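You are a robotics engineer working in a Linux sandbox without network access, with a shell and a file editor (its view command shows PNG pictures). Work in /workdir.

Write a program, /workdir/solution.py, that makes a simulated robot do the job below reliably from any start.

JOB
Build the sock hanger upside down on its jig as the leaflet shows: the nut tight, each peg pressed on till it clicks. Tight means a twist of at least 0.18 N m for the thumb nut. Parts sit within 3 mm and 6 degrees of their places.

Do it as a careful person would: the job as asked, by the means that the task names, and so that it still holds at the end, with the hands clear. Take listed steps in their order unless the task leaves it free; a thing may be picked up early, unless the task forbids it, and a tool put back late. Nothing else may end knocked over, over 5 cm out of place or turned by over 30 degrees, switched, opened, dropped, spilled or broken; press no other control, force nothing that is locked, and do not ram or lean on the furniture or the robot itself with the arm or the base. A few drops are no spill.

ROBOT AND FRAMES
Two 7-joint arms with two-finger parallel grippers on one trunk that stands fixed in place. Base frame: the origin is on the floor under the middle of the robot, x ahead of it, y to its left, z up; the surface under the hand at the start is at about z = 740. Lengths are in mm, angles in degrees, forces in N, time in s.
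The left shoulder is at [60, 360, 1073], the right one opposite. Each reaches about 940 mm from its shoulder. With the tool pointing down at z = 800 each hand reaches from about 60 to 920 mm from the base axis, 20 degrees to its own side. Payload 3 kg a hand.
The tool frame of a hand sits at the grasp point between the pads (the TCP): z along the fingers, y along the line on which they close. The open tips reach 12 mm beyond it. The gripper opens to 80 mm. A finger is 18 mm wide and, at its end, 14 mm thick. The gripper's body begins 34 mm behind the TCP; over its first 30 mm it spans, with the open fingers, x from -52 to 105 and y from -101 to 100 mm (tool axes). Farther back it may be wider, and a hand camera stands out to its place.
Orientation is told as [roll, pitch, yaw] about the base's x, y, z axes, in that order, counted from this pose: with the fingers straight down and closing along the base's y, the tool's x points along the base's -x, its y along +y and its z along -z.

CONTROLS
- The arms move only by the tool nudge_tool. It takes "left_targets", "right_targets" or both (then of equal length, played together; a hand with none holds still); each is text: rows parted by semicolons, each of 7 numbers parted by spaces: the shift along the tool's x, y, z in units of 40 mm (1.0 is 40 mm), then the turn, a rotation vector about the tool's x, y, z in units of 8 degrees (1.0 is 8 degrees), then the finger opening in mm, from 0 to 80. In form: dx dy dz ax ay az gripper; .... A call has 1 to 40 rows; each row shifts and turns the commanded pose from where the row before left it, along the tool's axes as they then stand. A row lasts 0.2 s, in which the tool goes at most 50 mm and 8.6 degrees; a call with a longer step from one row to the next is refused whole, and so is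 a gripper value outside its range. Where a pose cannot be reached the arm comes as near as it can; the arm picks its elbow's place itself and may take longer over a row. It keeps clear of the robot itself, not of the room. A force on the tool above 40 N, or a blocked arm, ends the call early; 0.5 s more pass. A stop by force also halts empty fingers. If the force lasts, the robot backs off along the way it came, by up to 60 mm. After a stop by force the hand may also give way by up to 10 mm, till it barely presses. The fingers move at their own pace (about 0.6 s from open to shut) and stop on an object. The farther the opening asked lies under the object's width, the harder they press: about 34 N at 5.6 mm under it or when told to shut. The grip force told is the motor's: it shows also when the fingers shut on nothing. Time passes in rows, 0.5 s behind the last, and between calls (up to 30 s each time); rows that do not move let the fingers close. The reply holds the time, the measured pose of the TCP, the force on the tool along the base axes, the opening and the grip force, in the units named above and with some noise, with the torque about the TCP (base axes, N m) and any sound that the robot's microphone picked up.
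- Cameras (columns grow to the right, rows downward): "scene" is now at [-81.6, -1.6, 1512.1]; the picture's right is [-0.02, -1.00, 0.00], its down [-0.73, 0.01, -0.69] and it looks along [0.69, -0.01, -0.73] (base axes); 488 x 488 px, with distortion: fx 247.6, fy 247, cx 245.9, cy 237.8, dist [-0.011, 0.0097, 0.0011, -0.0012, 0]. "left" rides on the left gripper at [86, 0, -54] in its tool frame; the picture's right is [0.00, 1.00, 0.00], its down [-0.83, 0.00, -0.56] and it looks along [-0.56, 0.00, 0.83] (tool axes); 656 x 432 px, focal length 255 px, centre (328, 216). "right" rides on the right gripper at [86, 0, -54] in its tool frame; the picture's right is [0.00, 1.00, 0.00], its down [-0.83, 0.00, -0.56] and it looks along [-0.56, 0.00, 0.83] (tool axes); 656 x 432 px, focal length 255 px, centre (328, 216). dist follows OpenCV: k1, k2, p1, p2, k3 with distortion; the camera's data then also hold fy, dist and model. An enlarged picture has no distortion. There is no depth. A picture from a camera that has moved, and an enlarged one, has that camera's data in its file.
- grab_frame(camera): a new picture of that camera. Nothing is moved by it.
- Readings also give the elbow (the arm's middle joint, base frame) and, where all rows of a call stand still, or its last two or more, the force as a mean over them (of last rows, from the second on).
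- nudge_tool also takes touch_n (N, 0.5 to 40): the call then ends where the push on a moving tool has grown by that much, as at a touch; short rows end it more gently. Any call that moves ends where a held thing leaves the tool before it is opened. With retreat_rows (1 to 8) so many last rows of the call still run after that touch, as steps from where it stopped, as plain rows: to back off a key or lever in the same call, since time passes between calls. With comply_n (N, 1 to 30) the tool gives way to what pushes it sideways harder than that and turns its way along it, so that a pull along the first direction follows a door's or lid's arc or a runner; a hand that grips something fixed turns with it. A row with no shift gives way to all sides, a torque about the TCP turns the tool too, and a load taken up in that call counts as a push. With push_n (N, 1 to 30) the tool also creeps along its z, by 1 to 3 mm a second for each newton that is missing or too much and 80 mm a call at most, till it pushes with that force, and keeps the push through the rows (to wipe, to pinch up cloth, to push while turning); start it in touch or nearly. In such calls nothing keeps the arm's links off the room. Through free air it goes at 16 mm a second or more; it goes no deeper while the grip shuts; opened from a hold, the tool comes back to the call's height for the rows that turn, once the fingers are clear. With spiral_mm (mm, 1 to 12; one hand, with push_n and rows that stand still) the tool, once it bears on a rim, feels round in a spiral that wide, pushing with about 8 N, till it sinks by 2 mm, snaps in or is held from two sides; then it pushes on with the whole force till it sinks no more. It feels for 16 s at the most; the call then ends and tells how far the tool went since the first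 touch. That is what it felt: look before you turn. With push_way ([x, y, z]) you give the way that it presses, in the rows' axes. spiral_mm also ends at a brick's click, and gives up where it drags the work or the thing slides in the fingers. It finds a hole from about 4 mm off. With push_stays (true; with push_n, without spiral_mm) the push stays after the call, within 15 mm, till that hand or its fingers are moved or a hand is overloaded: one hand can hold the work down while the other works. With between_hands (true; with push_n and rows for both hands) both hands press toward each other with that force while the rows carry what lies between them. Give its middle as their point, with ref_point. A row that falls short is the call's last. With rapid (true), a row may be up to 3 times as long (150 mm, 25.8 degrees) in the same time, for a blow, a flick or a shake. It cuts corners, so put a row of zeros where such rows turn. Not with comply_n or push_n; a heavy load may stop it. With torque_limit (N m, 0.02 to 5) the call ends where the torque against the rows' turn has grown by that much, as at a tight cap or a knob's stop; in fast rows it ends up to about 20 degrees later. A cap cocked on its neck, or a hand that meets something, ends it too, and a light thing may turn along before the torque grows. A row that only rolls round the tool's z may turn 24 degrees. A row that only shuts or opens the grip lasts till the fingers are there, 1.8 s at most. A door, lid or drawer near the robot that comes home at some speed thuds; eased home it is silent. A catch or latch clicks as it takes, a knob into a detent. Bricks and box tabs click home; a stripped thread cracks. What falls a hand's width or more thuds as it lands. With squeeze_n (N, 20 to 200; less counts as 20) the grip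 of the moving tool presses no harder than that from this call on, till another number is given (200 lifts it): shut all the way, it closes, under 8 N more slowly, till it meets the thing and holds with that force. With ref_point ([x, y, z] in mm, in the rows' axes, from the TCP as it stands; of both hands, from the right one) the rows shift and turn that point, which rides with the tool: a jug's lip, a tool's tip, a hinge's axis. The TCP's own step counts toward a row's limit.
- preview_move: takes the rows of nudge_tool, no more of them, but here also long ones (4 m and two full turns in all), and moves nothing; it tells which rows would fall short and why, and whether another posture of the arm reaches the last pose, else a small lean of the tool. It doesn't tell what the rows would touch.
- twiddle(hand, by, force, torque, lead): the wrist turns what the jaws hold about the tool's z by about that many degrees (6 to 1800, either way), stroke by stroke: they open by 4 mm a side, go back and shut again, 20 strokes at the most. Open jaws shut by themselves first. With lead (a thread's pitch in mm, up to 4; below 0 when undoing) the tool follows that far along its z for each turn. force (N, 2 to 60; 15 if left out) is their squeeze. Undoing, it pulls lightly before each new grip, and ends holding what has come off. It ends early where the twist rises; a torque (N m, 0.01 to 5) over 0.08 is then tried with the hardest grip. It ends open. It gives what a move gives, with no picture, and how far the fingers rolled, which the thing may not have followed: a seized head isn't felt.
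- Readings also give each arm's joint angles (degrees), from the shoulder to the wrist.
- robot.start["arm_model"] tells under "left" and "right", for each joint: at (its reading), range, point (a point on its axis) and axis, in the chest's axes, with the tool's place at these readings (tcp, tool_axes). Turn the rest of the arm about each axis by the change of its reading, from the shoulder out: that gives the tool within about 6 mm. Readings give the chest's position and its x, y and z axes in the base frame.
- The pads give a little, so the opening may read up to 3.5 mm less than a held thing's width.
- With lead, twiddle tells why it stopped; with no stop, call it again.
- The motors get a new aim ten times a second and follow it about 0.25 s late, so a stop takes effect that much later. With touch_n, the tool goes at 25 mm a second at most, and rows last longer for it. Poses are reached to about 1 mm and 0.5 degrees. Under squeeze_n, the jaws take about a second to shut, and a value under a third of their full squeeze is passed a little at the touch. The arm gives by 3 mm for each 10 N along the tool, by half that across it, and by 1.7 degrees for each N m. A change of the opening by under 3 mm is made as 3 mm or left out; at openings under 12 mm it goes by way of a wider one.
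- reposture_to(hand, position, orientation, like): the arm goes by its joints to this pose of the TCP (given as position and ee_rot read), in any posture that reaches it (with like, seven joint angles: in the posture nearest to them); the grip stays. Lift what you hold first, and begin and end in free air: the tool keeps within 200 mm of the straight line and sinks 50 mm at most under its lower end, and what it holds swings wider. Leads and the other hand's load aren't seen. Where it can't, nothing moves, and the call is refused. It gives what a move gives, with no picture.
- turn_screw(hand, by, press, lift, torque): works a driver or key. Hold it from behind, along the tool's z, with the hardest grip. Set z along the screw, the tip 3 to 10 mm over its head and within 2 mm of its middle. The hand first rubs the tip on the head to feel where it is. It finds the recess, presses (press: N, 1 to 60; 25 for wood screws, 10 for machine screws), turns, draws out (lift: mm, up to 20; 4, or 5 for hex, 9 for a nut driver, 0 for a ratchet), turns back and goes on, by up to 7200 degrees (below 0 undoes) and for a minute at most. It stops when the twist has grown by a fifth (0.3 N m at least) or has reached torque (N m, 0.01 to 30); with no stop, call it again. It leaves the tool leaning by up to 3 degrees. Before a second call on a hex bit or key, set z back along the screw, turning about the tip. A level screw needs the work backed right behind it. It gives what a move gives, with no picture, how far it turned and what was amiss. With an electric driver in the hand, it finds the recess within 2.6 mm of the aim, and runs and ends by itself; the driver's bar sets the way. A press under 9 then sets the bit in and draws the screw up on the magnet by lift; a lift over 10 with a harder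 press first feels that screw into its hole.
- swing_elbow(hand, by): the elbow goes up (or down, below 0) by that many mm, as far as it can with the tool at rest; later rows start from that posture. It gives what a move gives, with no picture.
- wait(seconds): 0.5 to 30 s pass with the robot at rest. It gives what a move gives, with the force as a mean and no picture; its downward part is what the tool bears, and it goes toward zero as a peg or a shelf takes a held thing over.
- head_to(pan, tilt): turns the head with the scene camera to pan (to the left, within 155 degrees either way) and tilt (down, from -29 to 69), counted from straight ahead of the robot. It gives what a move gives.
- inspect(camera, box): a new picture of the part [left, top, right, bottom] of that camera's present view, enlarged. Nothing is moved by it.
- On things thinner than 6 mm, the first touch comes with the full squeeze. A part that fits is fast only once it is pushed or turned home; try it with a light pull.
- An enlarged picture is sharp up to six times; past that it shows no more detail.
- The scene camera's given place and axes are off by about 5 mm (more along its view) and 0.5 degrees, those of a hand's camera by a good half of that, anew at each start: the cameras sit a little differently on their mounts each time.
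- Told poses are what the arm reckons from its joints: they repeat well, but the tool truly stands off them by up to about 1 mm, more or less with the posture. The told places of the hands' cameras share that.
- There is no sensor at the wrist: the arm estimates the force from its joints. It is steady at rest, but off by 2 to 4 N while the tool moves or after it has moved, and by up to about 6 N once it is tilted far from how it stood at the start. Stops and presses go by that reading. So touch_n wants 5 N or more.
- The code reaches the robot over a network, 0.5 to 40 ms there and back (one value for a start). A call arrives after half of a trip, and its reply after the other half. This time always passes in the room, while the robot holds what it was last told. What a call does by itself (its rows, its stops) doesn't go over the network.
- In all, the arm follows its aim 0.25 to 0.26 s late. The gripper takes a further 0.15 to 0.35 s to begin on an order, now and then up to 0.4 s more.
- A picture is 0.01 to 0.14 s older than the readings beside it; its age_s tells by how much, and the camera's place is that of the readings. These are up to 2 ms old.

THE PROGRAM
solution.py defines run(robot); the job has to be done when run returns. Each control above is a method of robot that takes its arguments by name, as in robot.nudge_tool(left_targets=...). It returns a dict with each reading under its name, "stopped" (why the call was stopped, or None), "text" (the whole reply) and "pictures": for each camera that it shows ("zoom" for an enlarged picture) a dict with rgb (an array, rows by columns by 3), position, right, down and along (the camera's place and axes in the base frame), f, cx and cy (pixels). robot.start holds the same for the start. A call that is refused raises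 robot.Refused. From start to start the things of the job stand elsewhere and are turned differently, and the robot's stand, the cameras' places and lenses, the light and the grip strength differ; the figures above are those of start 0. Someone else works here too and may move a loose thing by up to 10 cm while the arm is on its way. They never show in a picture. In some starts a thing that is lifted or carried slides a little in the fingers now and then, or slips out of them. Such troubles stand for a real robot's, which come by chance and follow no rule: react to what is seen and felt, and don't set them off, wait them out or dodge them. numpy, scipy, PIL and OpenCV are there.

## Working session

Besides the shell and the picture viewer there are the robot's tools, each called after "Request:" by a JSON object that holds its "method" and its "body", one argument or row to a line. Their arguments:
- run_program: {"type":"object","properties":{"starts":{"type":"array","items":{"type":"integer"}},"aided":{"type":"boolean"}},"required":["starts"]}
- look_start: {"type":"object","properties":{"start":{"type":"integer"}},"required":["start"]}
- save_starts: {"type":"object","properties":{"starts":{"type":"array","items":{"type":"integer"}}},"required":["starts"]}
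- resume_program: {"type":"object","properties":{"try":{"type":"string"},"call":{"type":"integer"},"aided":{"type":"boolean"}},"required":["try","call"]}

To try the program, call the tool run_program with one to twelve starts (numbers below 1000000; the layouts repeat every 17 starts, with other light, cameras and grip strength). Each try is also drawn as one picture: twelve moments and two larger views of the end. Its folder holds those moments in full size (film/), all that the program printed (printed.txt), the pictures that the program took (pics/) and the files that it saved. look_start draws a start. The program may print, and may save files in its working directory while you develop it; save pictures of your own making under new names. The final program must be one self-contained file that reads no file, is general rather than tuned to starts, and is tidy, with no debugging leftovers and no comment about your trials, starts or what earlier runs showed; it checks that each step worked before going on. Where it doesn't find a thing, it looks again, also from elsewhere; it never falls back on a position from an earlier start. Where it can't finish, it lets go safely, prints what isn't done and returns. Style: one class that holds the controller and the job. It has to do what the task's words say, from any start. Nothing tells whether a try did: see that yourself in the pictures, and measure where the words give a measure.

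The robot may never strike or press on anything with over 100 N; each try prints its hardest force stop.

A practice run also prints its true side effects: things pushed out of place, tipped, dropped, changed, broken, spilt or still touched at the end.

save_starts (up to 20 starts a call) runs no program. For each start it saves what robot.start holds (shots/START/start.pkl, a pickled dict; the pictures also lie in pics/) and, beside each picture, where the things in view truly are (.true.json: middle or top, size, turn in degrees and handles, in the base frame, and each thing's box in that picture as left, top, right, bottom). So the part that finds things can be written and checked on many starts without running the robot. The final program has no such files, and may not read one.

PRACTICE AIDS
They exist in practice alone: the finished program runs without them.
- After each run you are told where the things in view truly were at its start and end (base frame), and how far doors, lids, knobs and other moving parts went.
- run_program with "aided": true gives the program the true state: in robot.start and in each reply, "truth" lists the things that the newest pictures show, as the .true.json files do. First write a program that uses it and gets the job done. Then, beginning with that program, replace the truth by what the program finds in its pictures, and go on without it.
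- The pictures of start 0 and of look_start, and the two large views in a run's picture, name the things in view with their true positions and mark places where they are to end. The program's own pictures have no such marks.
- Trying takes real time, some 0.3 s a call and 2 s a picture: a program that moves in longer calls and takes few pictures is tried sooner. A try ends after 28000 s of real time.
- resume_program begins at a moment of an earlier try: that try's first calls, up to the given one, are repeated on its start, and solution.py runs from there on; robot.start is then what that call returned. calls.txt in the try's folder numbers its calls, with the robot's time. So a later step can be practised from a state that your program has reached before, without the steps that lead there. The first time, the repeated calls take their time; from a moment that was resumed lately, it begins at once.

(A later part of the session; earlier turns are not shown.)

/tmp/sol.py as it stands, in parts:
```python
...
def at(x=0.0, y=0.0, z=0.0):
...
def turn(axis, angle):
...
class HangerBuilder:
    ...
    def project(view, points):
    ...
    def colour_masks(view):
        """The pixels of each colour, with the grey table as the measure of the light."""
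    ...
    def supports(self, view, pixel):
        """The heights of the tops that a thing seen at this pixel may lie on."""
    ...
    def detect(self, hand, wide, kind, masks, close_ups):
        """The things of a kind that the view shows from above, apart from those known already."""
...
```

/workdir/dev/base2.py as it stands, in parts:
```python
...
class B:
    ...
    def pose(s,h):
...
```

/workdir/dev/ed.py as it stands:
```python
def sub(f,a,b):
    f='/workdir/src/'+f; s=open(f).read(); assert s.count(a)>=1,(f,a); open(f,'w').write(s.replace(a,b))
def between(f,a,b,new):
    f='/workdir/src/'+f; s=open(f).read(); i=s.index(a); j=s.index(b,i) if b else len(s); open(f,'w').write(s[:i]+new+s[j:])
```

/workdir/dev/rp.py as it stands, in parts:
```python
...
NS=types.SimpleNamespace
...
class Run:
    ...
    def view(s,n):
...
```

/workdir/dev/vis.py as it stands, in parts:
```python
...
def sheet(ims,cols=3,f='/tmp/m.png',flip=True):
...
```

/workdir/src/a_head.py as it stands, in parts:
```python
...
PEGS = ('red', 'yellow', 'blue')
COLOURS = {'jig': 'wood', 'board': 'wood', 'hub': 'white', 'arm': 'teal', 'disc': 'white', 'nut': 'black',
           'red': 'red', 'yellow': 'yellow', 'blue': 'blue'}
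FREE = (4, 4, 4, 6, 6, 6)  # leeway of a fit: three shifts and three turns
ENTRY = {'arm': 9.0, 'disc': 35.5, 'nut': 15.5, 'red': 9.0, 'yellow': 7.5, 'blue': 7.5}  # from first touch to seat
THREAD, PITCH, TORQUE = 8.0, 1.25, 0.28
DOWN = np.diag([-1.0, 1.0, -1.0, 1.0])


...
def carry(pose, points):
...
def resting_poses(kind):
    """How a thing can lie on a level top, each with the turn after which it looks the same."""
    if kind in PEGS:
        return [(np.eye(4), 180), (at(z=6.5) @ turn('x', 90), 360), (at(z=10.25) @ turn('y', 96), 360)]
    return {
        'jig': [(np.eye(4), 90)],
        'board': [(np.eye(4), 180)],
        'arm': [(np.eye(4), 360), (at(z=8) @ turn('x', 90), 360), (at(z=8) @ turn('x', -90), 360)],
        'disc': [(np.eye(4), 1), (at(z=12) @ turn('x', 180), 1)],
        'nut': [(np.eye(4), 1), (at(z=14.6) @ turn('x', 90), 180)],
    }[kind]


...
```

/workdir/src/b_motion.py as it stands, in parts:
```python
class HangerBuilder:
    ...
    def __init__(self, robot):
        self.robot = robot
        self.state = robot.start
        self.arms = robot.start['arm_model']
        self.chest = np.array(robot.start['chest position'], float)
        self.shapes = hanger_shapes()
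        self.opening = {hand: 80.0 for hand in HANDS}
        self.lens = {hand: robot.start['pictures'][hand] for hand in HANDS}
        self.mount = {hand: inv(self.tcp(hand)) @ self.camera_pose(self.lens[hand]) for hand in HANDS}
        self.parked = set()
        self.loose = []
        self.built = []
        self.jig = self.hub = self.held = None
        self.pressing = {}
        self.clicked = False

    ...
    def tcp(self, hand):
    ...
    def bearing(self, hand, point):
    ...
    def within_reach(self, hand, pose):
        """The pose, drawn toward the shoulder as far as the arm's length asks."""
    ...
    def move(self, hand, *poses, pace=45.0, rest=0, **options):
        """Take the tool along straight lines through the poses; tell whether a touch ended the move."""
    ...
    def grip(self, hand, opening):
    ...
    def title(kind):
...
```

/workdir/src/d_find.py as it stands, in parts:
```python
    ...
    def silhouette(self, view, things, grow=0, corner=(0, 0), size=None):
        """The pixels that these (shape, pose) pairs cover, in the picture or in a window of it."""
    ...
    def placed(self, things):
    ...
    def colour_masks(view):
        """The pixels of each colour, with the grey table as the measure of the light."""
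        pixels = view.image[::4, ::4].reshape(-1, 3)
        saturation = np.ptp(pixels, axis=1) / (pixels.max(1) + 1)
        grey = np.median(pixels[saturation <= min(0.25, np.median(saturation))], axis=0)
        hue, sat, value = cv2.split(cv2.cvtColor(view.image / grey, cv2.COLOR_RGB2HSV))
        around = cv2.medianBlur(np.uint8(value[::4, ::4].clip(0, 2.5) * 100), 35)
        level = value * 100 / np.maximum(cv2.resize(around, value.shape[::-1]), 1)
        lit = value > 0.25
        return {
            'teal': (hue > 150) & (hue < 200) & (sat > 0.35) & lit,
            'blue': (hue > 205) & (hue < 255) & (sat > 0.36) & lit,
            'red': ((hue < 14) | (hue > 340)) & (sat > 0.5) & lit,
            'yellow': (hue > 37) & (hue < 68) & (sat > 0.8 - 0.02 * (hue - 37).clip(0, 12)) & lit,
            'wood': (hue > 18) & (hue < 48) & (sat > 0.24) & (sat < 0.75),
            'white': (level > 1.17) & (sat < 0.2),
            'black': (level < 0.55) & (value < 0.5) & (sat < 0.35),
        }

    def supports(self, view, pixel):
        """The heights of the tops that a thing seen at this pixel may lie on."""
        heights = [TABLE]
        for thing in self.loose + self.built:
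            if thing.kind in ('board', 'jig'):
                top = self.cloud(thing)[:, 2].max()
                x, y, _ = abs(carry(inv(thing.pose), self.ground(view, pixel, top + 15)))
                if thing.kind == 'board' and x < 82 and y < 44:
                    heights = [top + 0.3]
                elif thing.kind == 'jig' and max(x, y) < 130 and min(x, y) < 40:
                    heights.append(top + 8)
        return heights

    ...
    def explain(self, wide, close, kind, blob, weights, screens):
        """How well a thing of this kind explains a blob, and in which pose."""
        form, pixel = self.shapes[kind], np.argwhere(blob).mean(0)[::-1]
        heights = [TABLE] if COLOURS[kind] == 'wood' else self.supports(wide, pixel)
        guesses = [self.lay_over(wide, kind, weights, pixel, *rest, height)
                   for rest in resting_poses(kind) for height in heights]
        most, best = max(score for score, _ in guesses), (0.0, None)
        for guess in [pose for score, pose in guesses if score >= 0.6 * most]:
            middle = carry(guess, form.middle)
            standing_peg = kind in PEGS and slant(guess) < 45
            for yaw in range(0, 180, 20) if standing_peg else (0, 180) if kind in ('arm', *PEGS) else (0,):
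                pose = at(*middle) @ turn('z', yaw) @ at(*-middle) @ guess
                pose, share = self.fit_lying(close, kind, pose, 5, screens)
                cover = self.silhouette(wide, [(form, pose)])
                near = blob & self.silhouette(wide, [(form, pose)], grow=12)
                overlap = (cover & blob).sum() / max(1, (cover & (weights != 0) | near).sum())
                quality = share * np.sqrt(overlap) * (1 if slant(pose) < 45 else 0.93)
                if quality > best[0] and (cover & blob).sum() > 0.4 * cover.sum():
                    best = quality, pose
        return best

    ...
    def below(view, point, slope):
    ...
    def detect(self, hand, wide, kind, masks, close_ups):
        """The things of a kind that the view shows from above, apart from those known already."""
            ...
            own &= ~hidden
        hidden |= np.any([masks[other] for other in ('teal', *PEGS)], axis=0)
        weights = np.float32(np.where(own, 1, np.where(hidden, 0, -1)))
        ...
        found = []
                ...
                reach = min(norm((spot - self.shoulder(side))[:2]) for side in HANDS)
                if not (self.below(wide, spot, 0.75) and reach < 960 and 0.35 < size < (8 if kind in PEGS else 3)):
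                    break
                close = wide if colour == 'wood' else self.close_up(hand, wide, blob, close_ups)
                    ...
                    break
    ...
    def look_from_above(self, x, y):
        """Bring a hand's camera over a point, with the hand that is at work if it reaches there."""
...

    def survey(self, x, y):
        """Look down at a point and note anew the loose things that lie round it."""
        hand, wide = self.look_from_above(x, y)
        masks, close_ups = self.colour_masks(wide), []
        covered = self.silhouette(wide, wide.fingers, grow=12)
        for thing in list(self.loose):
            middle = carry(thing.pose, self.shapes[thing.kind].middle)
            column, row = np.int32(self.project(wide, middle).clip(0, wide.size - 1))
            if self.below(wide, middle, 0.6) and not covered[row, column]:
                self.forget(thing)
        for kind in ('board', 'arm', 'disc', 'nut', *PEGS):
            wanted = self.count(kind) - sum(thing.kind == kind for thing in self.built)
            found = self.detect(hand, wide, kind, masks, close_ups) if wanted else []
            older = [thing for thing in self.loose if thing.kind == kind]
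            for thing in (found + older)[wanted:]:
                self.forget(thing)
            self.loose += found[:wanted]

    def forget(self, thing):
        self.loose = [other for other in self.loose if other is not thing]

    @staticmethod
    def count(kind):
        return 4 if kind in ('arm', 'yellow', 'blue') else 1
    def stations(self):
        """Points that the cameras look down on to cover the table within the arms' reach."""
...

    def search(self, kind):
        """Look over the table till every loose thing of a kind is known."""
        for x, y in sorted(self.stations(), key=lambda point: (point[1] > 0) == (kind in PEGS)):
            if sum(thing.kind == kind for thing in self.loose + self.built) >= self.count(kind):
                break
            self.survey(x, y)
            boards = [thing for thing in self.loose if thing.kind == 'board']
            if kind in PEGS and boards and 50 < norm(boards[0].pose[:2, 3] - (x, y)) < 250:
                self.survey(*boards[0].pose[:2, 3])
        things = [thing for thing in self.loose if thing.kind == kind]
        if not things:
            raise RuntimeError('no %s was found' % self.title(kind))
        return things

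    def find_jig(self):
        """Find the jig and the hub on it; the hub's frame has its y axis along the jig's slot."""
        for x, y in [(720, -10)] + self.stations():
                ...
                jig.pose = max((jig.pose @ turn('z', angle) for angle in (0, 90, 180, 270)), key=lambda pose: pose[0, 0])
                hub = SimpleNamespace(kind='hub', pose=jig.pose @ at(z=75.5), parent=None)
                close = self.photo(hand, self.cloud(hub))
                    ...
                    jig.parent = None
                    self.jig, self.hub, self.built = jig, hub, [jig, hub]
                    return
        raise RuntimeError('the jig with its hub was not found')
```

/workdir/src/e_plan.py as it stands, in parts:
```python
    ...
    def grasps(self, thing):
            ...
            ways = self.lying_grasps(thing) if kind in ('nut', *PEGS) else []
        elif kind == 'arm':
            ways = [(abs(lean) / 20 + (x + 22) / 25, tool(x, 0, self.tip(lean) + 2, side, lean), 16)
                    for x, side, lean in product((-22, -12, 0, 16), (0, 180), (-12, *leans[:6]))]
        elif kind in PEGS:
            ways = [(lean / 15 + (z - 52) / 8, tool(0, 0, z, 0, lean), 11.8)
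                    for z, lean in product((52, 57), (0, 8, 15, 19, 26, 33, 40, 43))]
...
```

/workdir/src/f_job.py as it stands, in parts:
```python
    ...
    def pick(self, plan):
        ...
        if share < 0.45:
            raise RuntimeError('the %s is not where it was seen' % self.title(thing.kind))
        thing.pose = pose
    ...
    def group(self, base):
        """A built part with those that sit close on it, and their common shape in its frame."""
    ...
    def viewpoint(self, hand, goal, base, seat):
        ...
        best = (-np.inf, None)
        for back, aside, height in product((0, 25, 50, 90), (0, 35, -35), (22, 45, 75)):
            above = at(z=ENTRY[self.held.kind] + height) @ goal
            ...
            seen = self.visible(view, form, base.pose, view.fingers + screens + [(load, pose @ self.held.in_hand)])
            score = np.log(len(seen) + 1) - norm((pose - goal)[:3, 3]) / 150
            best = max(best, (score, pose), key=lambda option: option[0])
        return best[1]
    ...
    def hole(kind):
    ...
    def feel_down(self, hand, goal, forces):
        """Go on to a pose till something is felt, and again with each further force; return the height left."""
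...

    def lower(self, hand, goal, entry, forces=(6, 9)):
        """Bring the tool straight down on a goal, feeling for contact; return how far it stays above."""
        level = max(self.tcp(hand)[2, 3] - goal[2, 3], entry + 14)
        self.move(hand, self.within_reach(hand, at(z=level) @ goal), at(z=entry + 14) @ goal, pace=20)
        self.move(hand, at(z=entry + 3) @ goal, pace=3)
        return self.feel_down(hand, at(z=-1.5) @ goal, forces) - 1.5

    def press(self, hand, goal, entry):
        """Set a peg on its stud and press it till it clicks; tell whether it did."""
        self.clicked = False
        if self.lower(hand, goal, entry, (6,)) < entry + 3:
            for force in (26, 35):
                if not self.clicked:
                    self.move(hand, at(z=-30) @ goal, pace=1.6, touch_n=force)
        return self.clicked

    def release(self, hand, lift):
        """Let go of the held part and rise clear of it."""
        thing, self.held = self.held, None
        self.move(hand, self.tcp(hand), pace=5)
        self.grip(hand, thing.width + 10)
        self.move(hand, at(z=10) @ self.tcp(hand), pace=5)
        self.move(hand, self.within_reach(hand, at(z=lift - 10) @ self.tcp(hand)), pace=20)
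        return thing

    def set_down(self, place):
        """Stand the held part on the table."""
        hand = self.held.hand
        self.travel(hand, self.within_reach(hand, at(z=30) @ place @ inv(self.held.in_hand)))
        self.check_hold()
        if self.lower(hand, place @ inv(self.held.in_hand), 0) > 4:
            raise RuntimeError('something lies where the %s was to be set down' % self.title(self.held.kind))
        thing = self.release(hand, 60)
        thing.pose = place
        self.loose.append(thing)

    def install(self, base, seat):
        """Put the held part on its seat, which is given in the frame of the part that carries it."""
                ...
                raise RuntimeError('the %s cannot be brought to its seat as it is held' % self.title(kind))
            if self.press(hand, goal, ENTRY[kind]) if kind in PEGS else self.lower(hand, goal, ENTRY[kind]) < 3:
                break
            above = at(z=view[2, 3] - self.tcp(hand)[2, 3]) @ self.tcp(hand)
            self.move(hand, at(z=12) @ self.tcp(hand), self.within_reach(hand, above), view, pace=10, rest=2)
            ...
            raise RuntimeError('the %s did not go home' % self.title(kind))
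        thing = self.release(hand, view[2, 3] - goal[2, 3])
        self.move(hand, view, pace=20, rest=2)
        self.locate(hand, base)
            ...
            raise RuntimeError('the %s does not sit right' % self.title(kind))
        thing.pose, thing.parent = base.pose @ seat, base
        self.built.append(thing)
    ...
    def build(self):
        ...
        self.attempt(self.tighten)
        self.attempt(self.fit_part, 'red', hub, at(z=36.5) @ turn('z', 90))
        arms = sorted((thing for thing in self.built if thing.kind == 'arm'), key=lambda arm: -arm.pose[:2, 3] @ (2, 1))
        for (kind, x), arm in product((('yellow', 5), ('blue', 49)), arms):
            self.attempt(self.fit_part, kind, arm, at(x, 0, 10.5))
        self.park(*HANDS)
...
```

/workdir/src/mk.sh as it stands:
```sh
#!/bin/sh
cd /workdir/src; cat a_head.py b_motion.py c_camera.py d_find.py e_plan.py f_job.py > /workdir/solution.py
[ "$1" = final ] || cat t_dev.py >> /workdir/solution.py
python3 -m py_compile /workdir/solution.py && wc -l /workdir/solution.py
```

Request:
{"method": "run_program", "body": {
  "starts": [0]
}}

```text
start 0: the program ran to its end; ended at 100 s after 90 calls; force stops 0; side effects: none; picture: runs/021_start0/film.png
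truly, at the start (base frame, mm): hanger arm middle [607.0, 252.0, 749.0], turned -80.0 degrees; hanger arm middle [699.0, 127.0, 749.0], turned -76.0 degrees; hanger arm middle [746.0, 263.0, 749.0], turned -90.0 degrees; hanger arm middle [803.0, 126.0, 749.0], turned -82.0 degrees; clamp disc middle [881.0, 286.0, 746.0], turned -101.0 degrees; yellow hanger peg middle [765.0, -262.0, 779.0], turned -117.0 degrees; blue hanger peg middle [777.0, -335.0, 779.0], turned -117.0 degrees; yellow hanger peg middle [724.0, -342.0, 779.0], turned -117.0 degrees; blue hanger peg middle [805.0, -282.0, 779.0], turned -117.0 degrees; yellow hanger peg middle [750.0, -389.0, 779.0], turned -117.0 degrees; blue hanger peg middle [752.0, -288.0, 779.0], turned -117.0 degrees; yellow hanger peg middle [791.0, -308.0, 779.0], turned -117.0 degrees; blue hanger peg middle [711.0, -369.0, 779.0], turned -117.0 degrees; thumb nut middle [895.0, 129.0, 746.0], turned -77.0 degrees; red hanger peg middle [738.0, -315.0, 779.0], turned -117.0 degrees; hanger hub middle [775.0, -20.0, 806.0], turned -90.0 degrees
truly, at the end (base frame, mm): hanger arm middle [607.0, 252.0, 749.0], turned -80.0 degrees; hanger arm middle [699.0, 127.0, 749.0], turned -76.0 degrees; hanger arm middle [746.0, 263.0, 749.0], turned -90.0 degrees; hanger arm middle [803.0, 126.0, 749.0], turned -82.0 degrees; clamp disc middle [881.0, 286.0, 746.0], turned -101.0 degrees; yellow hanger peg middle [765.0, -262.0, 779.0], turned -117.0 degrees; blue hanger peg middle [777.0, -335.0, 779.0], turned -117.0 degrees; yellow hanger peg middle [724.0, -342.0, 779.0], turned -117.0 degrees; blue hanger peg middle [805.0, -282.0, 779.0], turned -117.0 degrees; yellow hanger peg middle [750.0, -389.0, 779.0], turned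 -117.0 degrees; blue hanger peg middle [752.0, -288.0, 779.0], turned -117.0 degrees; yellow hanger peg middle [791.0, -308.0, 779.0], turned -117.0 degrees; blue hanger peg middle [711.0, -369.0, 779.0], turned -117.0 degrees; thumb nut middle [895.0, 129.0, 746.0], turned -77.0 degrees; red hanger peg middle [738.0, -315.0, 779.0], turned -117.0 degrees; hanger hub middle [775.0, -20.0, 806.0], turned -90.0 degrees
a 0.0 0.0 -0.6, 0.2 0.2 -1.1, 0.2 0.2 -0.1, 0.1 0.2 -0.5, 0.0 0.4 -0.7, -0.1 0.1 -0.8, 0.2 0.1 -0.6, 0.0 0.3 -0.8,
a -0.2 0.6 -1.3, -0.4 0.3 -1.3, -0.3 0.4 -0.2, -0.4 0.5 -0.7, -0.2 0.5 -0.9, -0.4 0.5 -0.9, -0.3 0.6 -0.9, -0.3 0.5 -0.7,
slow -0.3 0.5 -0.8, -0.4 0.5 -1.2, -0.4 0.5 -1.2, -0.5 0.7 -1.2, -0.7 0.6 -1.0, -0.4 0.6 -1.2, -0.6 0.8 -1.2, -0.5 -0.5 -1.1,
rest -0.6 0.7 -0.6, -0.6 0.8 -0.9, -0.4 0.7 -1.0, -0.6 0.9 -1.0, -0.5 0.8 -0.7, -0.5 -0.1 -0.8, -0.5 -0.3 -0.7, -0.3 -0.1 -1.4,
touch -0.3 0.5 -1.9, -0.3 0.5 -2.3, -0.3 0.4 -0.9, -0.2 0.5 -1.5, -0.2 0.6 -1.8, -0.3 0.6 -1.5, -0.1 0.7 -1.7, -0.2 0.8 -1.6,
still -0.2 0.8 -1.5, -0.2 0.8 -1.5, -0.2 0.8 -1.5, -0.2 0.8 -1.5, -0.2 0.8 -1.5, -0.2 0.8 -1.5,
tiny x -0.4 0.8 -1.5, -0.6 0.8 -1.5, -0.1 0.7 -1.8, -0.3 0.6 -1.7, -0.5 0.6 -1.7, -0.7 0.6 -1.7, 0.1 0.5 -1.9, -0.1 0.6 -1.7, -0.2 0.5 -1.7, -0.4 0.5 -1.7,
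tiny y -0.5 0.3 -1.7, -0.5 0.1 -1.7, -0.4 -0.1 -1.7, -0.4 -0.3 -1.7, -0.4 0.9 -1.7, -0.5 0.5 -1.9, -0.4 0.4 -1.8, -0.5 0.2 -1.8, -0.4 0.0 -1.8, -0.6 0.8 -1.8,
tiny z -0.6 0.7 -1.7, -0.5 0.7 -1.4, -0.5 0.8 -2.5, -0.4 0.8 -2.1, -0.4 0.8 -1.9, -0.4 0.8 -1.7, -0.5 -0.4 -3.7, -0.5 -0.2 -2.3, -0.5 -0.2 -2.2, -0.5 -0.2 -2.0,
```

```bash
cd /workdir/runs/019_start0; grep survey trace.txt | head -8 | cut -c1-700 | sed "s/'//g; s/ s0//g; s/yellow/Y/g; s/blue/B/g"; cd /workdir/dev; python3 rp.py 019_start0 92 93
```

```text
[28] survey 740 220 [arm 699 127 739 y-75 q0.91, arm 745 263 739 y-89 q0.85, arm 803 125 739 y-82 q0.82, arm 607 251 739 y-80 q0.77, disc 881 286 740 y0 q0.83]
[61] survey 740 -220 [board 757 -325 739 y63 q0.86, red 737 -315 750 y-116 q0.87, Y 790 -308 750 y-116 q0.83, Y 749 -389 750 y-116 q0.81, Y 724 -342 750 y-117 q0.76, Y 764 -262 750 y-116 q0.74, B 804 -282 750 y-116 q0.87, B 776 -335 750 y-115 q0.84, B 751 -288 750 y-115 q0.82, B 710 -369 750 y-116 q0.77]
[66] survey 758 -326 [board 757 -325 739 y62 q0.92, red 737 -315 750 y-114 q0.74, Y 749 -389 750 y-116 q0.81, Y 790 -308 750 y63 q0.78, Y 724 -342 750 y62 q0.76, B 804 -282 750 y62 q0.82, B 710 -369 750 y61 q0.79, B 776 -335 750 y-114 q0.71]
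[72] survey 640 -60 []
[78] survey 860 -120 []
[83] survey 757 -326 [board 757 -325 739 y62 q0.93, red 737 -315 750 y-114 q0.75, Y 749 -389 750 y-116 q0.80, Y 790 -308 750 y63 q0.78, Y 724 -342 750 y65 q0.76, B 804 -282 750 y62 q0.80, B 710 -369 750 y62 q0.78, B 776 -335 750 y-114 q0.71]
[89] survey 640 -400 [board 757 -325 739 y63 q0.83, red 737 -315 750 y62 q0.86, Y 724 -342 750 y63 q0.84, Y 749 -388 750 y-114 q0.84, B 776 -335 750 y61 q0.89, B 710 -368 750 y62 q0.84, B 751 -288 750 y62 q0.79]
[94] survey 757 -325 [board 757 -325 739 y63 q0.93, red 737 -315 750 y-114 q0.77, Y 749 -389 750 y-116 q0.82, Y 790 -308 750 y63 q0.80, Y 724 -342 750 y61 q0.74, B 804 -282 750 y62 q0.83, B 710 -369 750 y61 q0.79, B 776 -335 750 y-114 q0.73]
92 board 1 0.99
93 red 9 0.94
```

```bash
cd /workdir/dev; python3 - <<'E'
from rp import *
R=Run('019_start0'); print([(n,R.log[n-1][0]) for n in range(88,96)])
sheet([R.view(n).image.clip(0,255).astype(np.uint8) for n in (92,93)],cols=2)
E
```

```text
[(88, 'inspect'), (89, 'inspect'), (90, 'nudge_tool'), (91, 'nudge_tool'), (92, 'grab_frame'), (93, 'inspect'), (94, 'inspect'), (95, 'nudge_tool')]
```

View /tmp/m.png

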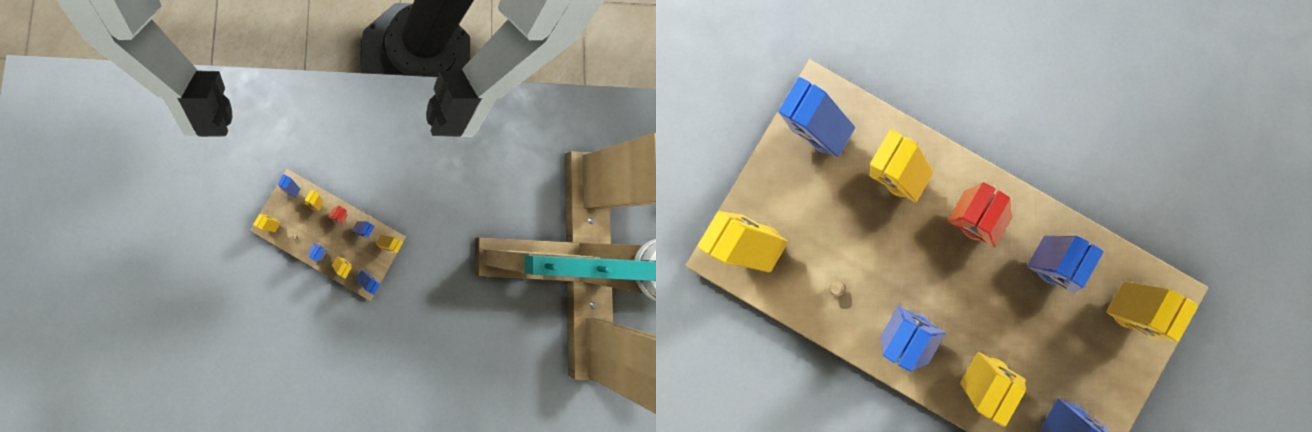

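```bash
cd /workdir/dev; cat > t_dbg.py <<'E'
from rp import *
R=Run('019_start0'); b=R.b; S=R.S
sn=R.d['snaps']; st=pickle.loads(sn[min(sn)]); b.built=st['built']; b.jig,b.hub=st['jig'],st['hub']
b.built.append(NS(kind='arm',pose=b.hub.pose@S.turn('z',270)@S.at(69),parent=b.hub))
wide=R.view(92); cl=[R.view(93),R.view(94)]; masks=b.colour_masks(wide)
b.loose=b.detect('right',wide,'board',masks,cl); print(b.loose[0].pose[:3,3])
f=b.explain
def ex(wide,close,kind,blob,*a):
    r=f(wide,close,kind,blob,*a); px=np.argwhere(blob).mean(0)[::-1]; print(kind,px.round(),blob.sum(),b.supports(wide,px),round(r[0],2),None if r[1] is None else r[1][:3,3].round()); return r
b.explain=ex
for k in ('yellow','blue'): b.detect('right',wide,k,masks,cl)
E
OMP_NUM_THREADS=1 python3 t_dbg.py
```

```text
[ 757.073043   -325.56651154  739.99999999]
yellow [313. 163.] 224 [np.float64(750.2999999931069)] 0.8 [ 790. -309.  750.]
yellow [389. 208.] 260 [np.float64(750.2999999931069)] 0.82 [ 750. -389.  750.]
yellow [342. 232.] 171 [np.float64(750.2999999931069)] 0.74 [ 724. -342.  750.]
blue [287. 148.] 262 [np.float64(750.2999999931069)] 0.83 [ 804. -282.  750.]
blue [339. 178.] 161 [np.float64(750.2999999931069)] 0.73 [ 777. -336.  750.]
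blue [289. 202.] 123 [np.float64(750.2999999931069)] 0.0 None
blue [367. 247.] 221 [np.float64(750.2999999931069)] 0.79 [ 710. -369.  750.]
```

```bash
cd /workdir/dev; cat vis.py | head -30; cat >> t_dbg.py <<'E'
im=wide.image.clip(0,255).astype(np.uint8); m=im.copy(); m[masks['yellow']]=(255,0,255); m[masks['blue']]=(0,255,0)
from PIL import Image
Image.fromarray(np.hstack([cv2.resize(a[125:275,235:420],None,fx=3.5,fy=3.5,interpolation=cv2.INTER_NEAREST) for a in (im,m)])).save('/tmp/m.png')
pixels = wide.image[::4, ::4].reshape(-1, 3); sat=np.ptp(pixels, axis=1) / (pixels.max(1) + 1); grey = np.median(pixels[sat <= min(0.25, np.median(sat))], axis=0)
H=cv2.cvtColor(wide.image/grey,cv2.COLOR_RGB2HSV); print(grey); print(H[187,258:280:2].round(2).T); print(H[202,280:302:2].round(2).T)
E
OMP_NUM_THREADS=1 python3 t_dbg.py | tail -12
```

```text
import numpy as np, cv2
from scipy.spatial import ConvexHull
from scipy.ndimage import gaussian_filter1d
from scipy.spatial.transform import Rotation as Rot
from scipy.optimize import least_squares
def T(p=(0,0,0),R=None):
    M=np.eye(4); M[:3,3]=p
    if R is not None: M[:3,:3]=R
    return M
def rot(axis,deg): return Rot.from_euler(axis,deg,degrees=True).as_matrix()
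def ap(M,P): return np.asarray(P,float)@M[:3,:3].T+M[:3,3]
inv=np.linalg.inv
def delta(v): return T(v[:3],cv2.Rodrigues(np.radians(np.array(v[3:6],float)))[0])
def block(x0,x1,y0,y1,z0,z1): return np.array([[x,y,z] for x in(x0,x1) for y in(y0,y1) for z in(z0,z1)],float)
def ring(r,z,x=0,y=0,n=24):
    a=np.arange(n)*2*np.pi/n
    return np.c_[x+r*np.cos(a),y+r*np.sin(a),np.full(n,float(z))]
def lathe(prof,x=0,y=0,n=24): return np.vstack([ring(r,z,x,y,n) for r,z in prof])
def model(solids=(),holes=(),lines=(),pitch=1.2):
    E=[];planes=[]
    for pts in solids:
        h=ConvexHull(pts); eq=h.equations
        planes.append(np.unique(np.round(eq,5),axis=0))
        for i,(tri,nb) in enumerate(zip(h.simplices,h.neighbors)):
            for k,j in enumerate(nb):
                c=eq[i,:3]@eq[j,:3]
                if j>i and c<0.99999:
                    a,b=pts[np.delete(tri,k)]
                    E.append((a,b,eq[i,:3],eq[j,:3],c<0.85))
    up=np.array([0,0,1.])
blue [289. 202.] 123 [np.float64(750.2999999931069)] 0.0 None
blue [367. 247.] 221 [np.float64(750.2999999931069)] 0.79 [ 710. -369.  750.]
[146.16731 152.6144  153.08806]
[[44.01 43.91 44.76 43.55 41.39 38.56 38.48 37.98 38.16 38.03 37.15]
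 [ 0.85  0.82  0.82  0.79  0.87  0.78  0.76  0.77  0.78  0.76  0.68]
 [ 1.35  1.38  1.41  1.31  0.87  0.82  0.82  0.81  0.82  0.84  0.8 ]]
[[3.3150e+01 2.6672e+02 2.2372e+02 2.2119e+02 2.2055e+02 2.2064e+02
  2.2180e+02 2.3038e+02 2.5462e+02 2.6313e+02 2.6400e+02]
 [3.5000e-01 1.0000e-01 6.0000e-01 6.9000e-01 7.7000e-01 6.9000e-01
  6.9000e-01 5.0000e-01 3.2000e-01 2.7000e-01 2.2000e-01]
 [9.5000e-01 8.2000e-01 1.0400e+00 1.1200e+00 9.5000e-01 1.1000e+00
  1.0400e+00 8.3000e-01 6.6000e-01 6.4000e-01 6.1000e-01]]
```

View /tmp/m.png

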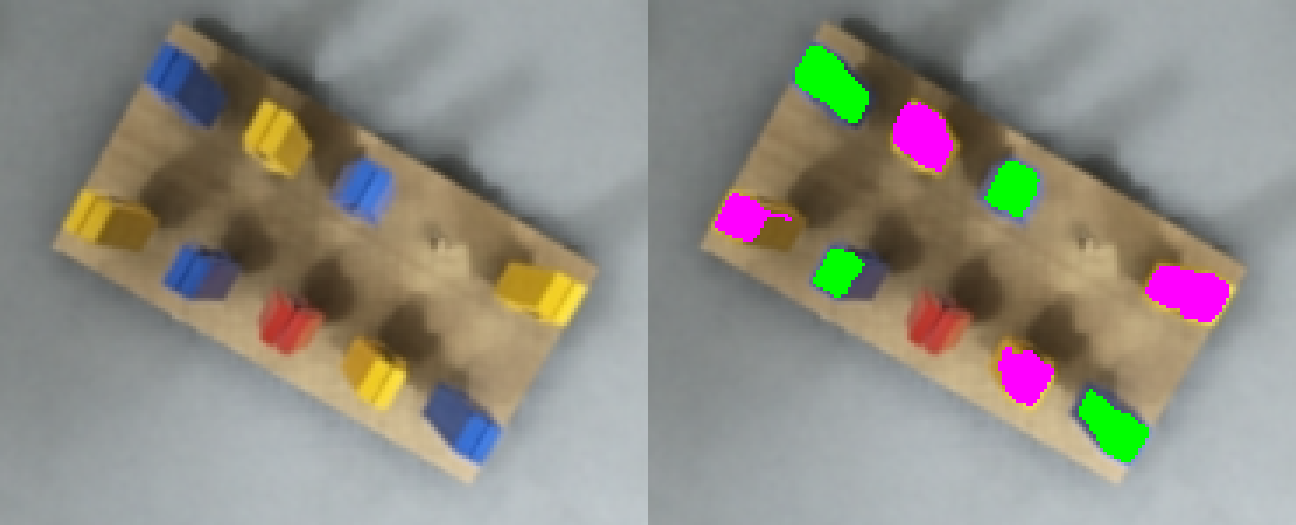

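```bash
cd /workdir/src; PYTHONPATH=/workdir/dev python3 - <<'E'
from ed import *
sub('a_head.py',"'red': 9.0, 'yellow': 7.5, 'blue': 7.5}","'red': 9.5, 'yellow': 8.0, 'blue': 8.0}")
sub('a_head.py',"FREE = (4, 4, 4, 6, 6, 6)  # leeway of a fit: three shifts and three turns\n","")
sub('a_head.py',"THREAD, PITCH, TORQUE = 8.0, 1.25, 0.28\n","""THREAD, PITCH, TORQUE = 8.0, 1.25, 0.28
PROBES = ((0, 0), (0, 0.7), (0, -0.7), (0.8, 0), (-0.8, 0), (0.8, 1.2), (0.8, -1.2), (-0.8, 1.2), (-0.8, -1.2))
""")
sub('b_motion.py',"self.jig = self.hub = self.held = None","self.jig = self.hub = self.home = self.held = None")
sub('d_find.py',"""            'wood': (hue""","""            'tinted': (hue > 33) & (hue < 68) & (sat > 0.68) | (hue > 205) & (hue < 290) & (sat > 0.18),
            'wood': (hue""")
sub('d_find.py',"for other in ('teal', *PEGS)], axis=0)","for other in ('teal', 'tinted', *PEGS)], axis=0)")
sub('d_find.py',"heights = [top + 0.3]","heights = [top]")
sub('d_find.py',"(cover & blob).sum() > 0.4 * cover.sum()","(cover & blob).sum() > (0.25 if kind in PEGS else 0.4) * cover.sum()")
sub('d_find.py',"""                if not (self.below(wide, spot, 0.75) and reach < 960 and 0.35 < size < (8 if kind in PEGS else 3)):
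""","""                least, most = (0.2, 8) if kind in PEGS else (0.35, 3)
                if not (self.below(wide, spot, 0.75) and reach < 960 and least < size < most):
""")
between('d_find.py',"    def survey(self, x, y):","    def forget(",'''    def survey(self, x, y):
        """Look down at a point and note anew the loose things that lie round it."""
        hand, wide = self.look_from_above(x, y)
        masks, close_ups = self.colour_masks(wide), []
        covered, earlier = self.silhouette(wide, wide.fingers, grow=12), []
        for thing in self.loose:
            middle = carry(thing.pose, self.shapes[thing.kind].middle)
            column, row = np.int32(self.project(wide, middle).clip(0, wide.size - 1))
            if self.below(wide, middle, 0.6) and not covered[row, column]:
                earlier.append(thing)
                self.forget(thing)
        for kind in ('board', 'arm', 'disc', 'nut', *PEGS):
            wanted = self.count(kind) - sum(thing.kind == kind for thing in self.built)
            found = self.detect(hand, wide, kind, masks, close_ups) if wanted else []
            unexplained = masks[COLOURS[kind]] & ~self.silhouette(wide, self.placed(found), grow=3)
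            found += [thing for thing in earlier if thing.kind == kind
                      and unexplained[self.silhouette(wide, self.placed([thing]))].mean() > 0.4]
            older = [thing for thing in self.loose if thing.kind == kind]
            for thing in (found + older)[wanted:]:
                self.forget(thing)
            self.loose += found[:wanted]

''')
between('d_find.py',"    def search(self, kind):","    def find_jig(",'''    def search(self, kind):
        """Look over the table till every loose thing of a kind is known."""
        points = sorted(self.stations(), key=lambda point: (point[1] > 0) == (kind in PEGS))
        board_seen = False
        while points and sum(thing.kind == kind for thing in self.loose + self.built) < self.count(kind):
            boards = [thing for thing in self.loose if thing.kind == 'board']
            if kind in PEGS and boards and not board_seen:
                points.insert(0, boards[0].pose[:2, 3])
                board_seen = True
            self.survey(*points.pop(0))
        things = [thing for thing in self.loose if thing.kind == kind]
        if not things:
            raise RuntimeError('no %s was found' % self.title(kind))
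        return things

''')
sub('d_find.py',"at(z=75.5), parent","at(z=76), parent")
sub('d_find.py',"""                    self.jig, self.hub, self.built = jig, hub, [jig, hub]
""","""                    self.jig, self.hub, self.built = jig, hub, [jig, hub]
                    self.home = at(*(hub.pose - jig.pose)[:3, 3]) @ jig.pose
""")
sub('f_job.py',"""            raise RuntimeError('the %s is not where it was seen'""","""            self.forget(thing)
            raise RuntimeError('the %s is not where it was seen'""")
sub('f_job.py',"product((0, 25, 50, 90), (0, 35, -35), (22, 45, 75))","product((0, 25, 50, 80), (0, 35, -35), (22, 45, 75))")
sub('f_job.py',"""            score = np.log(len(seen) + 1) - norm((pose - goal)[:3, 3]) / 150
""","""            ray = view.pose[:3, 3] - carry(seat, self.hole(self.held.kind))
            score = np.log(len(seen) + 1) - norm((pose - goal)[:3, 3]) / 150 - 2 * norm(ray[:2]) / ray[2]
""")
between('f_job.py',"    def lower(self, hand","    def release(",'''    def lower(self, hand, goal, entry, forces=(6, 9)):
        """Bring the tool straight down on a goal, feeling for contact; return how far it stays above.

        The joints stick and slip, so the approach is repeated till it ends well in line.
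        """
        level = self.tcp(hand)[2, 3] - goal[2, 3]
        if level > entry + 14:
            self.move(hand, self.within_reach(hand, at(z=level) @ goal), at(z=entry + 14) @ goal, pace=20)
        for _ in range(5):
            self.move(hand, at(z=entry + 8) @ goal, at(z=entry + 3) @ goal, pace=3)
            aside = (self.tcp(hand) - goal)[:2, 3]
            if norm(aside) < 0.45:
                break
        return self.feel_down(hand, at(*aside, -1.5) @ goal, forces) - 1.5

    def slip_on(self, hand, goal, seat, kind):
        """Lower a part into its seat, trying a little to each side where it stays up; tell whether it went in."""
        for probe in PROBES:
            if self.lower(hand, at(*seat[:3, :2] @ probe) @ goal, ENTRY[kind]) < 3:
                return True
            self.move(hand, at(z=5) @ self.tcp(hand), pace=3)
        return False

    def press(self, hand, goal, entry):
        """Set a peg on its stud and press ever harder till it clicks; tell whether it did."""
        self.clicked = False
        if self.lower(hand, goal, entry, (6,)) < entry + 3:
            way = carry(turn('z', self.bearing(hand, goal[:3, 3])), [-SPLAY, 0, -1])
            start, unloaded = self.tcp(hand), self.state[hand + '_force'][2] - 2
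            for depth in np.arange(7, 40, 2.5):
                if self.clicked or self.state[hand + '_force'][2] > min(36, 35 + unloaded):
                    break
                self.move(hand, at(*depth * way) @ start, pace=1.3, touch_n=30)
            self.move(hand, at(*goal[:2, 3] - self.tcp(hand)[:2, 3]) @ self.tcp(hand), pace=3)
        return self.clicked

''')
sub('a_head.py',"PROBES =","SPLAY = 0.17  # how far a pressing hand gives outward for each mm of push\nPROBES =")
sub('f_job.py',"""        self.move(hand, self.tcp(hand), pace=5)
        self.grip(hand, thing.width + 10)""","""        self.move(hand, self.tcp(hand), pace=5)
        self.grip(hand, thing.width + 10)""")
sub('f_job.py',"""            if self.press(hand, goal, ENTRY[kind]) if kind in PEGS else self.lower(hand, goal, ENTRY[kind]) < 3:
                break
""","""            if kind == 'arm':
                goal = at(*0.6 * (base.pose @ seat)[:3, 0]) @ goal
            if self.press(hand, goal, ENTRY[kind]) if kind in PEGS else self.slip_on(hand, goal, base.pose @ seat, kind):
                break
""")
sub('f_job.py',"""        thing = self.release(hand, view[2, 3] - goal[2, 3])
""","""        if kind in PEGS:
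            self.draw_home(hand, base, seat)
        thing = self.release(hand, view[2, 3] - goal[2, 3])
""")
sub('f_job.py',"""    def release(self, hand, lift):""",'''    def draw_home(self, hand, base, seat):
        """By the peg that the hand holds, draw its carrier back to the middle of its play."""
        home = self.home @ base.seat
        shift = ((home - base.pose) @ seat)[:2, 3]
        if norm(shift) > 1:
            self.move(hand, at(*shift) @ self.tcp(hand), pace=1, touch_n=15)
            self.pressing.clear()

    def release(self, hand, lift):''')
sub('f_job.py',"thing.pose, thing.parent = base.pose @ seat, base","thing.pose, thing.parent, thing.seat = base.pose @ seat, base, seat")
sub('d_find.py',"at(z=76), parent=None)","at(z=76), parent=None, seat=np.eye(4))")
sub('f_job.py',"at(z=36.5)","at(z=36)"); sub('f_job.py',"at(x, 0, 10.5)","at(x, 0, 10)")
E
./mk.sh; cd ../dev; OMP_NUM_THREADS=1 python3 t_dbg.py | head -9
```

```text
1224 /workdir/solution.py
[ 757.073043   -325.56651154  739.99999999]
yellow [313. 163.] 224 [np.float64(749.9999999931069)] 0.83 [ 790. -309.  750.]
yellow [261. 187.] 136 [np.float64(749.9999999931069)] 0.7 [ 765. -262.  750.]
yellow [389. 208.] 260 [np.float64(749.9999999931069)] 0.84 [ 750. -389.  750.]
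yellow [342. 232.] 171 [np.float64(749.9999999931069)] 0.81 [ 724. -342.  750.]
blue [287. 148.] 262 [np.float64(749.9999999931069)] 0.9 [ 804. -282.  750.]
blue [339. 178.] 161 [np.float64(749.9999999931069)] 0.83 [ 777. -336.  750.]
blue [289. 202.] 123 [np.float64(749.9999999931069)] 0.76 [ 751. -289.  750.]
blue [367. 247.] 221 [np.float64(749.9999999931069)] 0.85 [ 710. -369.  750.]
```

```bash
cd /workdir/src; PYTHONPATH=/workdir/dev python3 - <<'E'
from ed import *
sub('f_job.py',"self.move(hand, at(*goal[:2, 3] - self.tcp(hand)[:2, 3]) @ self.tcp(hand), pace=3)","self.move(hand, at(z=self.tcp(hand)[2, 3] - goal[2, 3]) @ goal, pace=3)")
E
./mk.sh
cat > ../dev/tr.py <<'E'
"""compact digest of a run's trace"""
import sys,re
for name in sys.argv[1:]:
    out=[]; F=None; fmax=0
    for l in open('/workdir/runs/%s/trace.txt'%name):
        w=l.split(); n=w[0]
        if w[1]=='STEP': out.append('\n'+n+w[2][:3])
        elif w[1]=='PLAN': out.append('%s%s'%(w[3][0].upper(),w[w.index('lean')+1]))
        elif w[1]=='DRAG': out.append('DRAG')
        elif w[1]=='survey': out.append('S')
        elif w[1]=='lower': out.append('l'+w[2]); fmax=0
        elif w[1]=='press': out.append('%s(%.0fN %s)'%('click' if w[2]=='True' else 'NOCLICK',fmax,''.join(w[3:])[1:-1]))
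        elif w[1]=='!!' and w[2]!='fit_part': out.append('!!'+n+' '.join(w[3:])[:60])
        elif w[1] in('hold','picked','measure'):
            v=[float(x) for x in re.findall(r'-?\d+\.\d+',l)]; d=sum(x*x for x in v[:3])**.5; r=sum(x*x for x in v[3:6])**.5
            if d>1.5 or v[6]<0.6 or r>2.5: out.append('%s%s%.1f/%.0f/q%.2f'%(w[1][0],n,d,r,v[6]))
        elif w[1]=='move':
            m=re.search(r'F \[([^\]]*)\]',l); fmax=max(fmax,float(m.group(1).split(',')[2]))
    print(name,' '.join(out))
E
```

```text
1224 /workdir/solution.py
```

Request:
{"method": "run_program", "body": {
  "starts": [0,13]
}}

```text
start 0: the program ran to its end; ended at 945 s after 541 calls; force stops 0; side effects: none; picture: runs/022_start0/film.png
truly, at the start (base frame, mm): hanger arm middle [607.0, 252.0, 749.0], turned -80.0 degrees; hanger arm middle [699.0, 127.0, 749.0], turned -76.0 degrees; hanger arm middle [746.0, 263.0, 749.0], turned -90.0 degrees; hanger arm middle [803.0, 126.0, 749.0], turned -82.0 degrees; clamp disc middle [881.0, 286.0, 746.0], turned -101.0 degrees; yellow hanger peg middle [765.0, -262.0, 779.0], turned -117.0 degrees; blue hanger peg middle [777.0, -335.0, 779.0], turned -117.0 degrees; yellow hanger peg middle [724.0, -342.0, 779.0], turned -117.0 degrees; blue hanger peg middle [805.0, -282.0, 779.0], turned -117.0 degrees; yellow hanger peg middle [750.0, -389.0, 779.0], turned -117.0 degrees; blue hanger peg middle [752.0, -288.0, 779.0], turned -117.0 degrees; yellow hanger peg middle [791.0, -308.0, 779.0], turned -117.0 degrees; blue hanger peg middle [711.0, -369.0, 779.0], turned -117.0 degrees; thumb nut middle [895.0, 129.0, 746.0], turned -77.0 degrees; red hanger peg middle [738.0, -315.0, 779.0], turned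 -117.0 degrees; hanger hub middle [775.0, -20.0, 806.0], turned -90.0 degrees
truly, at the end (base frame, mm): hanger arm middle [776.0, -90.0, 825.0], turned -89.0 degrees; hanger arm middle [775.0, 48.0, 825.0], turned 90.0 degrees; hanger arm middle [844.0, -21.0, 825.0], turned 1.0 degrees; hanger arm middle [706.0, -21.0, 825.0], turned -179.0 degrees; clamp disc middle [775.0, -21.0, 832.0], turned -144.0 degrees; yellow hanger peg middle [775.0, 53.0, 855.0], turned -88.0 degrees; blue hanger peg middle [775.0, 97.0, 855.0], turned -90.0 degrees; yellow hanger peg middle [849.0, -21.0, 855.0], turned 1.0 degrees; blue hanger peg middle [657.0, -22.0, 855.0], turned -180.0 degrees; yellow hanger peg middle [776.0, -95.0, 855.0], turned -88.0 degrees; blue hanger peg middle [777.0, -139.0, 855.0], turned -88.0 degrees; yellow hanger peg middle [701.0, -21.0, 855.0], turned -180.0 degrees; blue hanger peg middle [893.0, -20.0, 855.0], turned -179.0 degrees; thumb nut middle [775.0, -21.0, 844.0], turned -96.0 degrees; red hanger peg middle [775.0, -21.0, 881.0], turned -91.0 degrees
Trouble: the arm is not where it was seen
Trouble: the yellow peg cannot be brought to its seat as it is held

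start 13: the program ran to its end; ended at 1143 s after 635 calls; force stops 0; side effects: hanger yellow2 is still touched; picture: runs/022_start13/film.png
truly, at the start (base frame, mm): hanger arm middle [645.0, 238.0, 749.0], turned -102.0 degrees; hanger arm middle [699.0, 213.0, 749.0], turned -96.0 degrees; hanger arm middle [753.0, 147.0, 749.0], turned -106.0 degrees; hanger arm middle [821.0, 160.0, 749.0], turned -94.0 degrees; clamp disc middle [837.0, 295.0, 746.0], turned -54.0 degrees; yellow hanger peg middle [702.0, -198.0, 779.0], turned -94.0 degrees; blue hanger peg middle [743.0, -261.0, 779.0], turned -94.0 degrees; yellow hanger peg middle [697.0, -288.0, 779.0], turned -94.0 degrees; blue hanger peg middle [746.0, -201.0, 779.0], turned -94.0 degrees; yellow hanger peg middle [739.0, -321.0, 779.0], turned -94.0 degrees; blue hanger peg middle [700.0, -228.0, 779.0], turned -94.0 degrees; yellow hanger peg middle [744.0, -231.0, 779.0], turned -94.0 degrees; blue hanger peg middle [695.0, -318.0, 779.0], turned -94.0 degrees; thumb nut middle [879.0, 76.0, 746.0], turned -101.0 degrees; red hanger peg middle [699.0, -258.0, 779.0], turned -94.0 degrees; hanger hub middle [775.0, -20.0, 806.0], turned -90.0 degrees
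truly, at the end (base frame, mm): hanger arm middle [776.0, -97.0, 825.0], turned -89.0 degrees; hanger arm middle [844.0, -26.0, 825.0], turned 3.0 degrees; hanger arm middle [773.0, 41.0, 825.0], turned 92.0 degrees; hanger arm middle [706.0, -29.0, 825.0], turned -178.0 degrees; clamp disc middle [775.0, -27.0, 832.0], turned -87.0 degrees; yellow hanger peg middle [702.0, -198.0, 779.0], turned -94.0 degrees; blue hanger peg middle [743.0, -261.0, 779.0], turned -94.0 degrees; yellow hanger peg middle [763.0, 9.0, 907.0], turned 92.0 degrees; blue hanger peg middle [700.0, -228.0, 779.0], turned -94.0 degrees; yellow hanger peg middle [744.0, -231.0, 779.0], turned -94.0 degrees; blue hanger peg middle [695.0, -318.0, 779.0], turned -94.0 degrees; thumb nut middle [775.0, -28.0, 844.0], turned -152.0 degrees; red hanger peg middle [775.0, -28.0, 881.0], turned -90.0 degrees; hanger hub middle [775.0, -28.0, 806.0], turned -90.0 degrees; leaflet middle [1033.0, -64.0, 873.0], turned -90.0 degrees; peg board middle [721.0, -259.0, 749.0], turned -94.0 degrees
Trouble: the yellow peg did not go home
Trouble: the yellow peg did not go home
Trouble: the yellow peg did not go home
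Trouble: the yellow peg did not go home
Trouble: the yellow peg did not go home
e 1221, in run
    try: job(b, note)
         ~~~^^^^^^^^^
  File "solution.py", line 1202, in job
    def job(b, note): b.build()
                      ~~~~~~~^^
  File "solution.py", line 1142, in build
    self.attempt(self.fit_part, kind, arm, at(x, 0, 10))
    ~~~~~~~~~~~~^^^^^^^^^^^^^^^^^^^^^^^^^^^^^^^^^^^^^^^^
  File "solution.py", line 1219, in attempt
    return f(*a)
  File "solution.py", line 1093, in attempt
    raise RuntimeError(reason)
RuntimeError: the yellow peg did not go home
```

```bash
cd /workdir/dev; python3 tr.py 022_start0 022_start13
```

```text
022_start0 
[12]arm S S L20 l-0.7 m[62]2.1/1/q0.96 
[62]arm R38 !![68]the arm is not where it was seen S R12 l-0.3 m[107]1.5/1/q0.99 
[107]arm L0 l-0.8 
[131]arm L10 l-0.9 
[154]dis L20 l0.2 m[177]0.0/0/q0.42 
[178]nut L33 p[185]0.8/13/q0.55 l0.1 m[202]2.3/0/q0.97 
[202]tig m[207]2.7/0/q0.70 l-1.6 m[221]2.6/0/q0.85 m[222]0.4/0/q0.58 
[222]red S R0 m[240]0.4/0/q0.53 l6.3 click(17N -0.3,-0.1,0.1) m[254]0.4/1/q0.44 
[255]yel R19 m[268]1.9/3/q0.92 l8.9 click(25N 0.0,-0.4,2.1) 
[287]yel R15 m[300]2.0/1/q0.41 l0.2 L26 m[327]1.6/3/q0.92 l5.0 click(18N 0.1,-0.3,-0.4) 
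[344]yel R0 l6.4 click(20N -0.1,-0.4,0.1) 
[379]yel R0 m[392]2.3/1/q0.96 l6.6 click(25N 0.2,0.0,0.3) 
[411]blu R40 m[425]1.6/1/q0.96 l6.1 click(23N -0.6,0.2,-0.8) 
[447]blu R40 l5.8 click(21N -1.9,-0.6,0.4) 
[481]blu R0 p[489]1.9/1/q0.94 m[494]1.7/0/q0.92 l5.8 click(14N -0.2,-0.5,0.1) m[510]1.7/1/q0.88 
[511]blu R0 p[518]1.9/1/q0.99 l5.7 click(18N -0.0,-0.5,-0.0) m[539]1.7/1/q0.77
022_start13 
[12]arm S L20 l-0.0 
[47]arm R12 p[57]1.5/0/q0.91 l2.5 m[73]1.8/1/q0.67 m[74]3.2/1/q0.71 
[74]arm L0 l0.0 
[101]arm L0 l0.3 
[125]dis L20 p[133]0.6/4/q0.65 h[137]8.9/12/q0.43 l0.5 m[147]0.4/1/q0.36 m[148]1.7/1/q0.92 
[148]nut L20 DRAG l3.6 S L20 p[167]1.2/10/q0.56 h[171]2.4/0/q0.78 l1.3 m[182]0.4/1/q0.46 m[183]2.4/1/q0.91 
[183]tig m[188]2.2/0/q0.72 l-0.7 m[201]2.7/0/q0.80 m[202]0.6/0/q0.45 l-1.9 m[212]2.4/0/q0.82 l-1.9 m[224]2.5/0/q0.78 l-0.9 m[235]2.2/0/q0.84 
[236]red S R0 m[253]0.3/0/q0.55 l5.7 click(11N -0.3,0.3,-0.0) m[267]0.6/0/q0.41 
[268]yel R19 l6.1 click(13N 0.1,0.1,0.9) m[296]3.9/0/q0.82 
[297]yel R15 l8.4 NOCLICK(33N -1.2,-0.1,8.3) l8.4 NOCLICK(35N -0.3,0.5,8.5) l8.6 NOCLICK(35N -0.7,-0.6,8.6) l0.8 L8 l8.3 NOCLICK(37N -0.1,-0.2,8.4) l8.4 NOCLICK(38N -0.3,-0.7,8.5) l8.7 NOCLICK(34N -0.1,-0.2,8.5) l0.5 L8 l8.5 NOCLICK(34N 0.7,-0.8,8.3) l8.6 NOCLICK(37N 0.0,-0.1,8.4) l8.7 NOCLICK(34N 0.3,-0.8,8.8) l0.7 L8 l8.2 NOCLICK(34N 0.8,-0.3,8.1) l8.5 NOCLICK(35N 0.8,-0.1,8.2) l8.5 NOCLICK(35N -0.1,-0.4,8.4) l0.7 L8 l8.3 NOCLICK(37N -0.3,-0.8,8.2) m[606]1.6/1/q0.73 l8.5 NOCLICK(34N -0.1,-1.2,8.3) l8.4 NOCLICK(37N -0.5,-1.4,8.6)
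```

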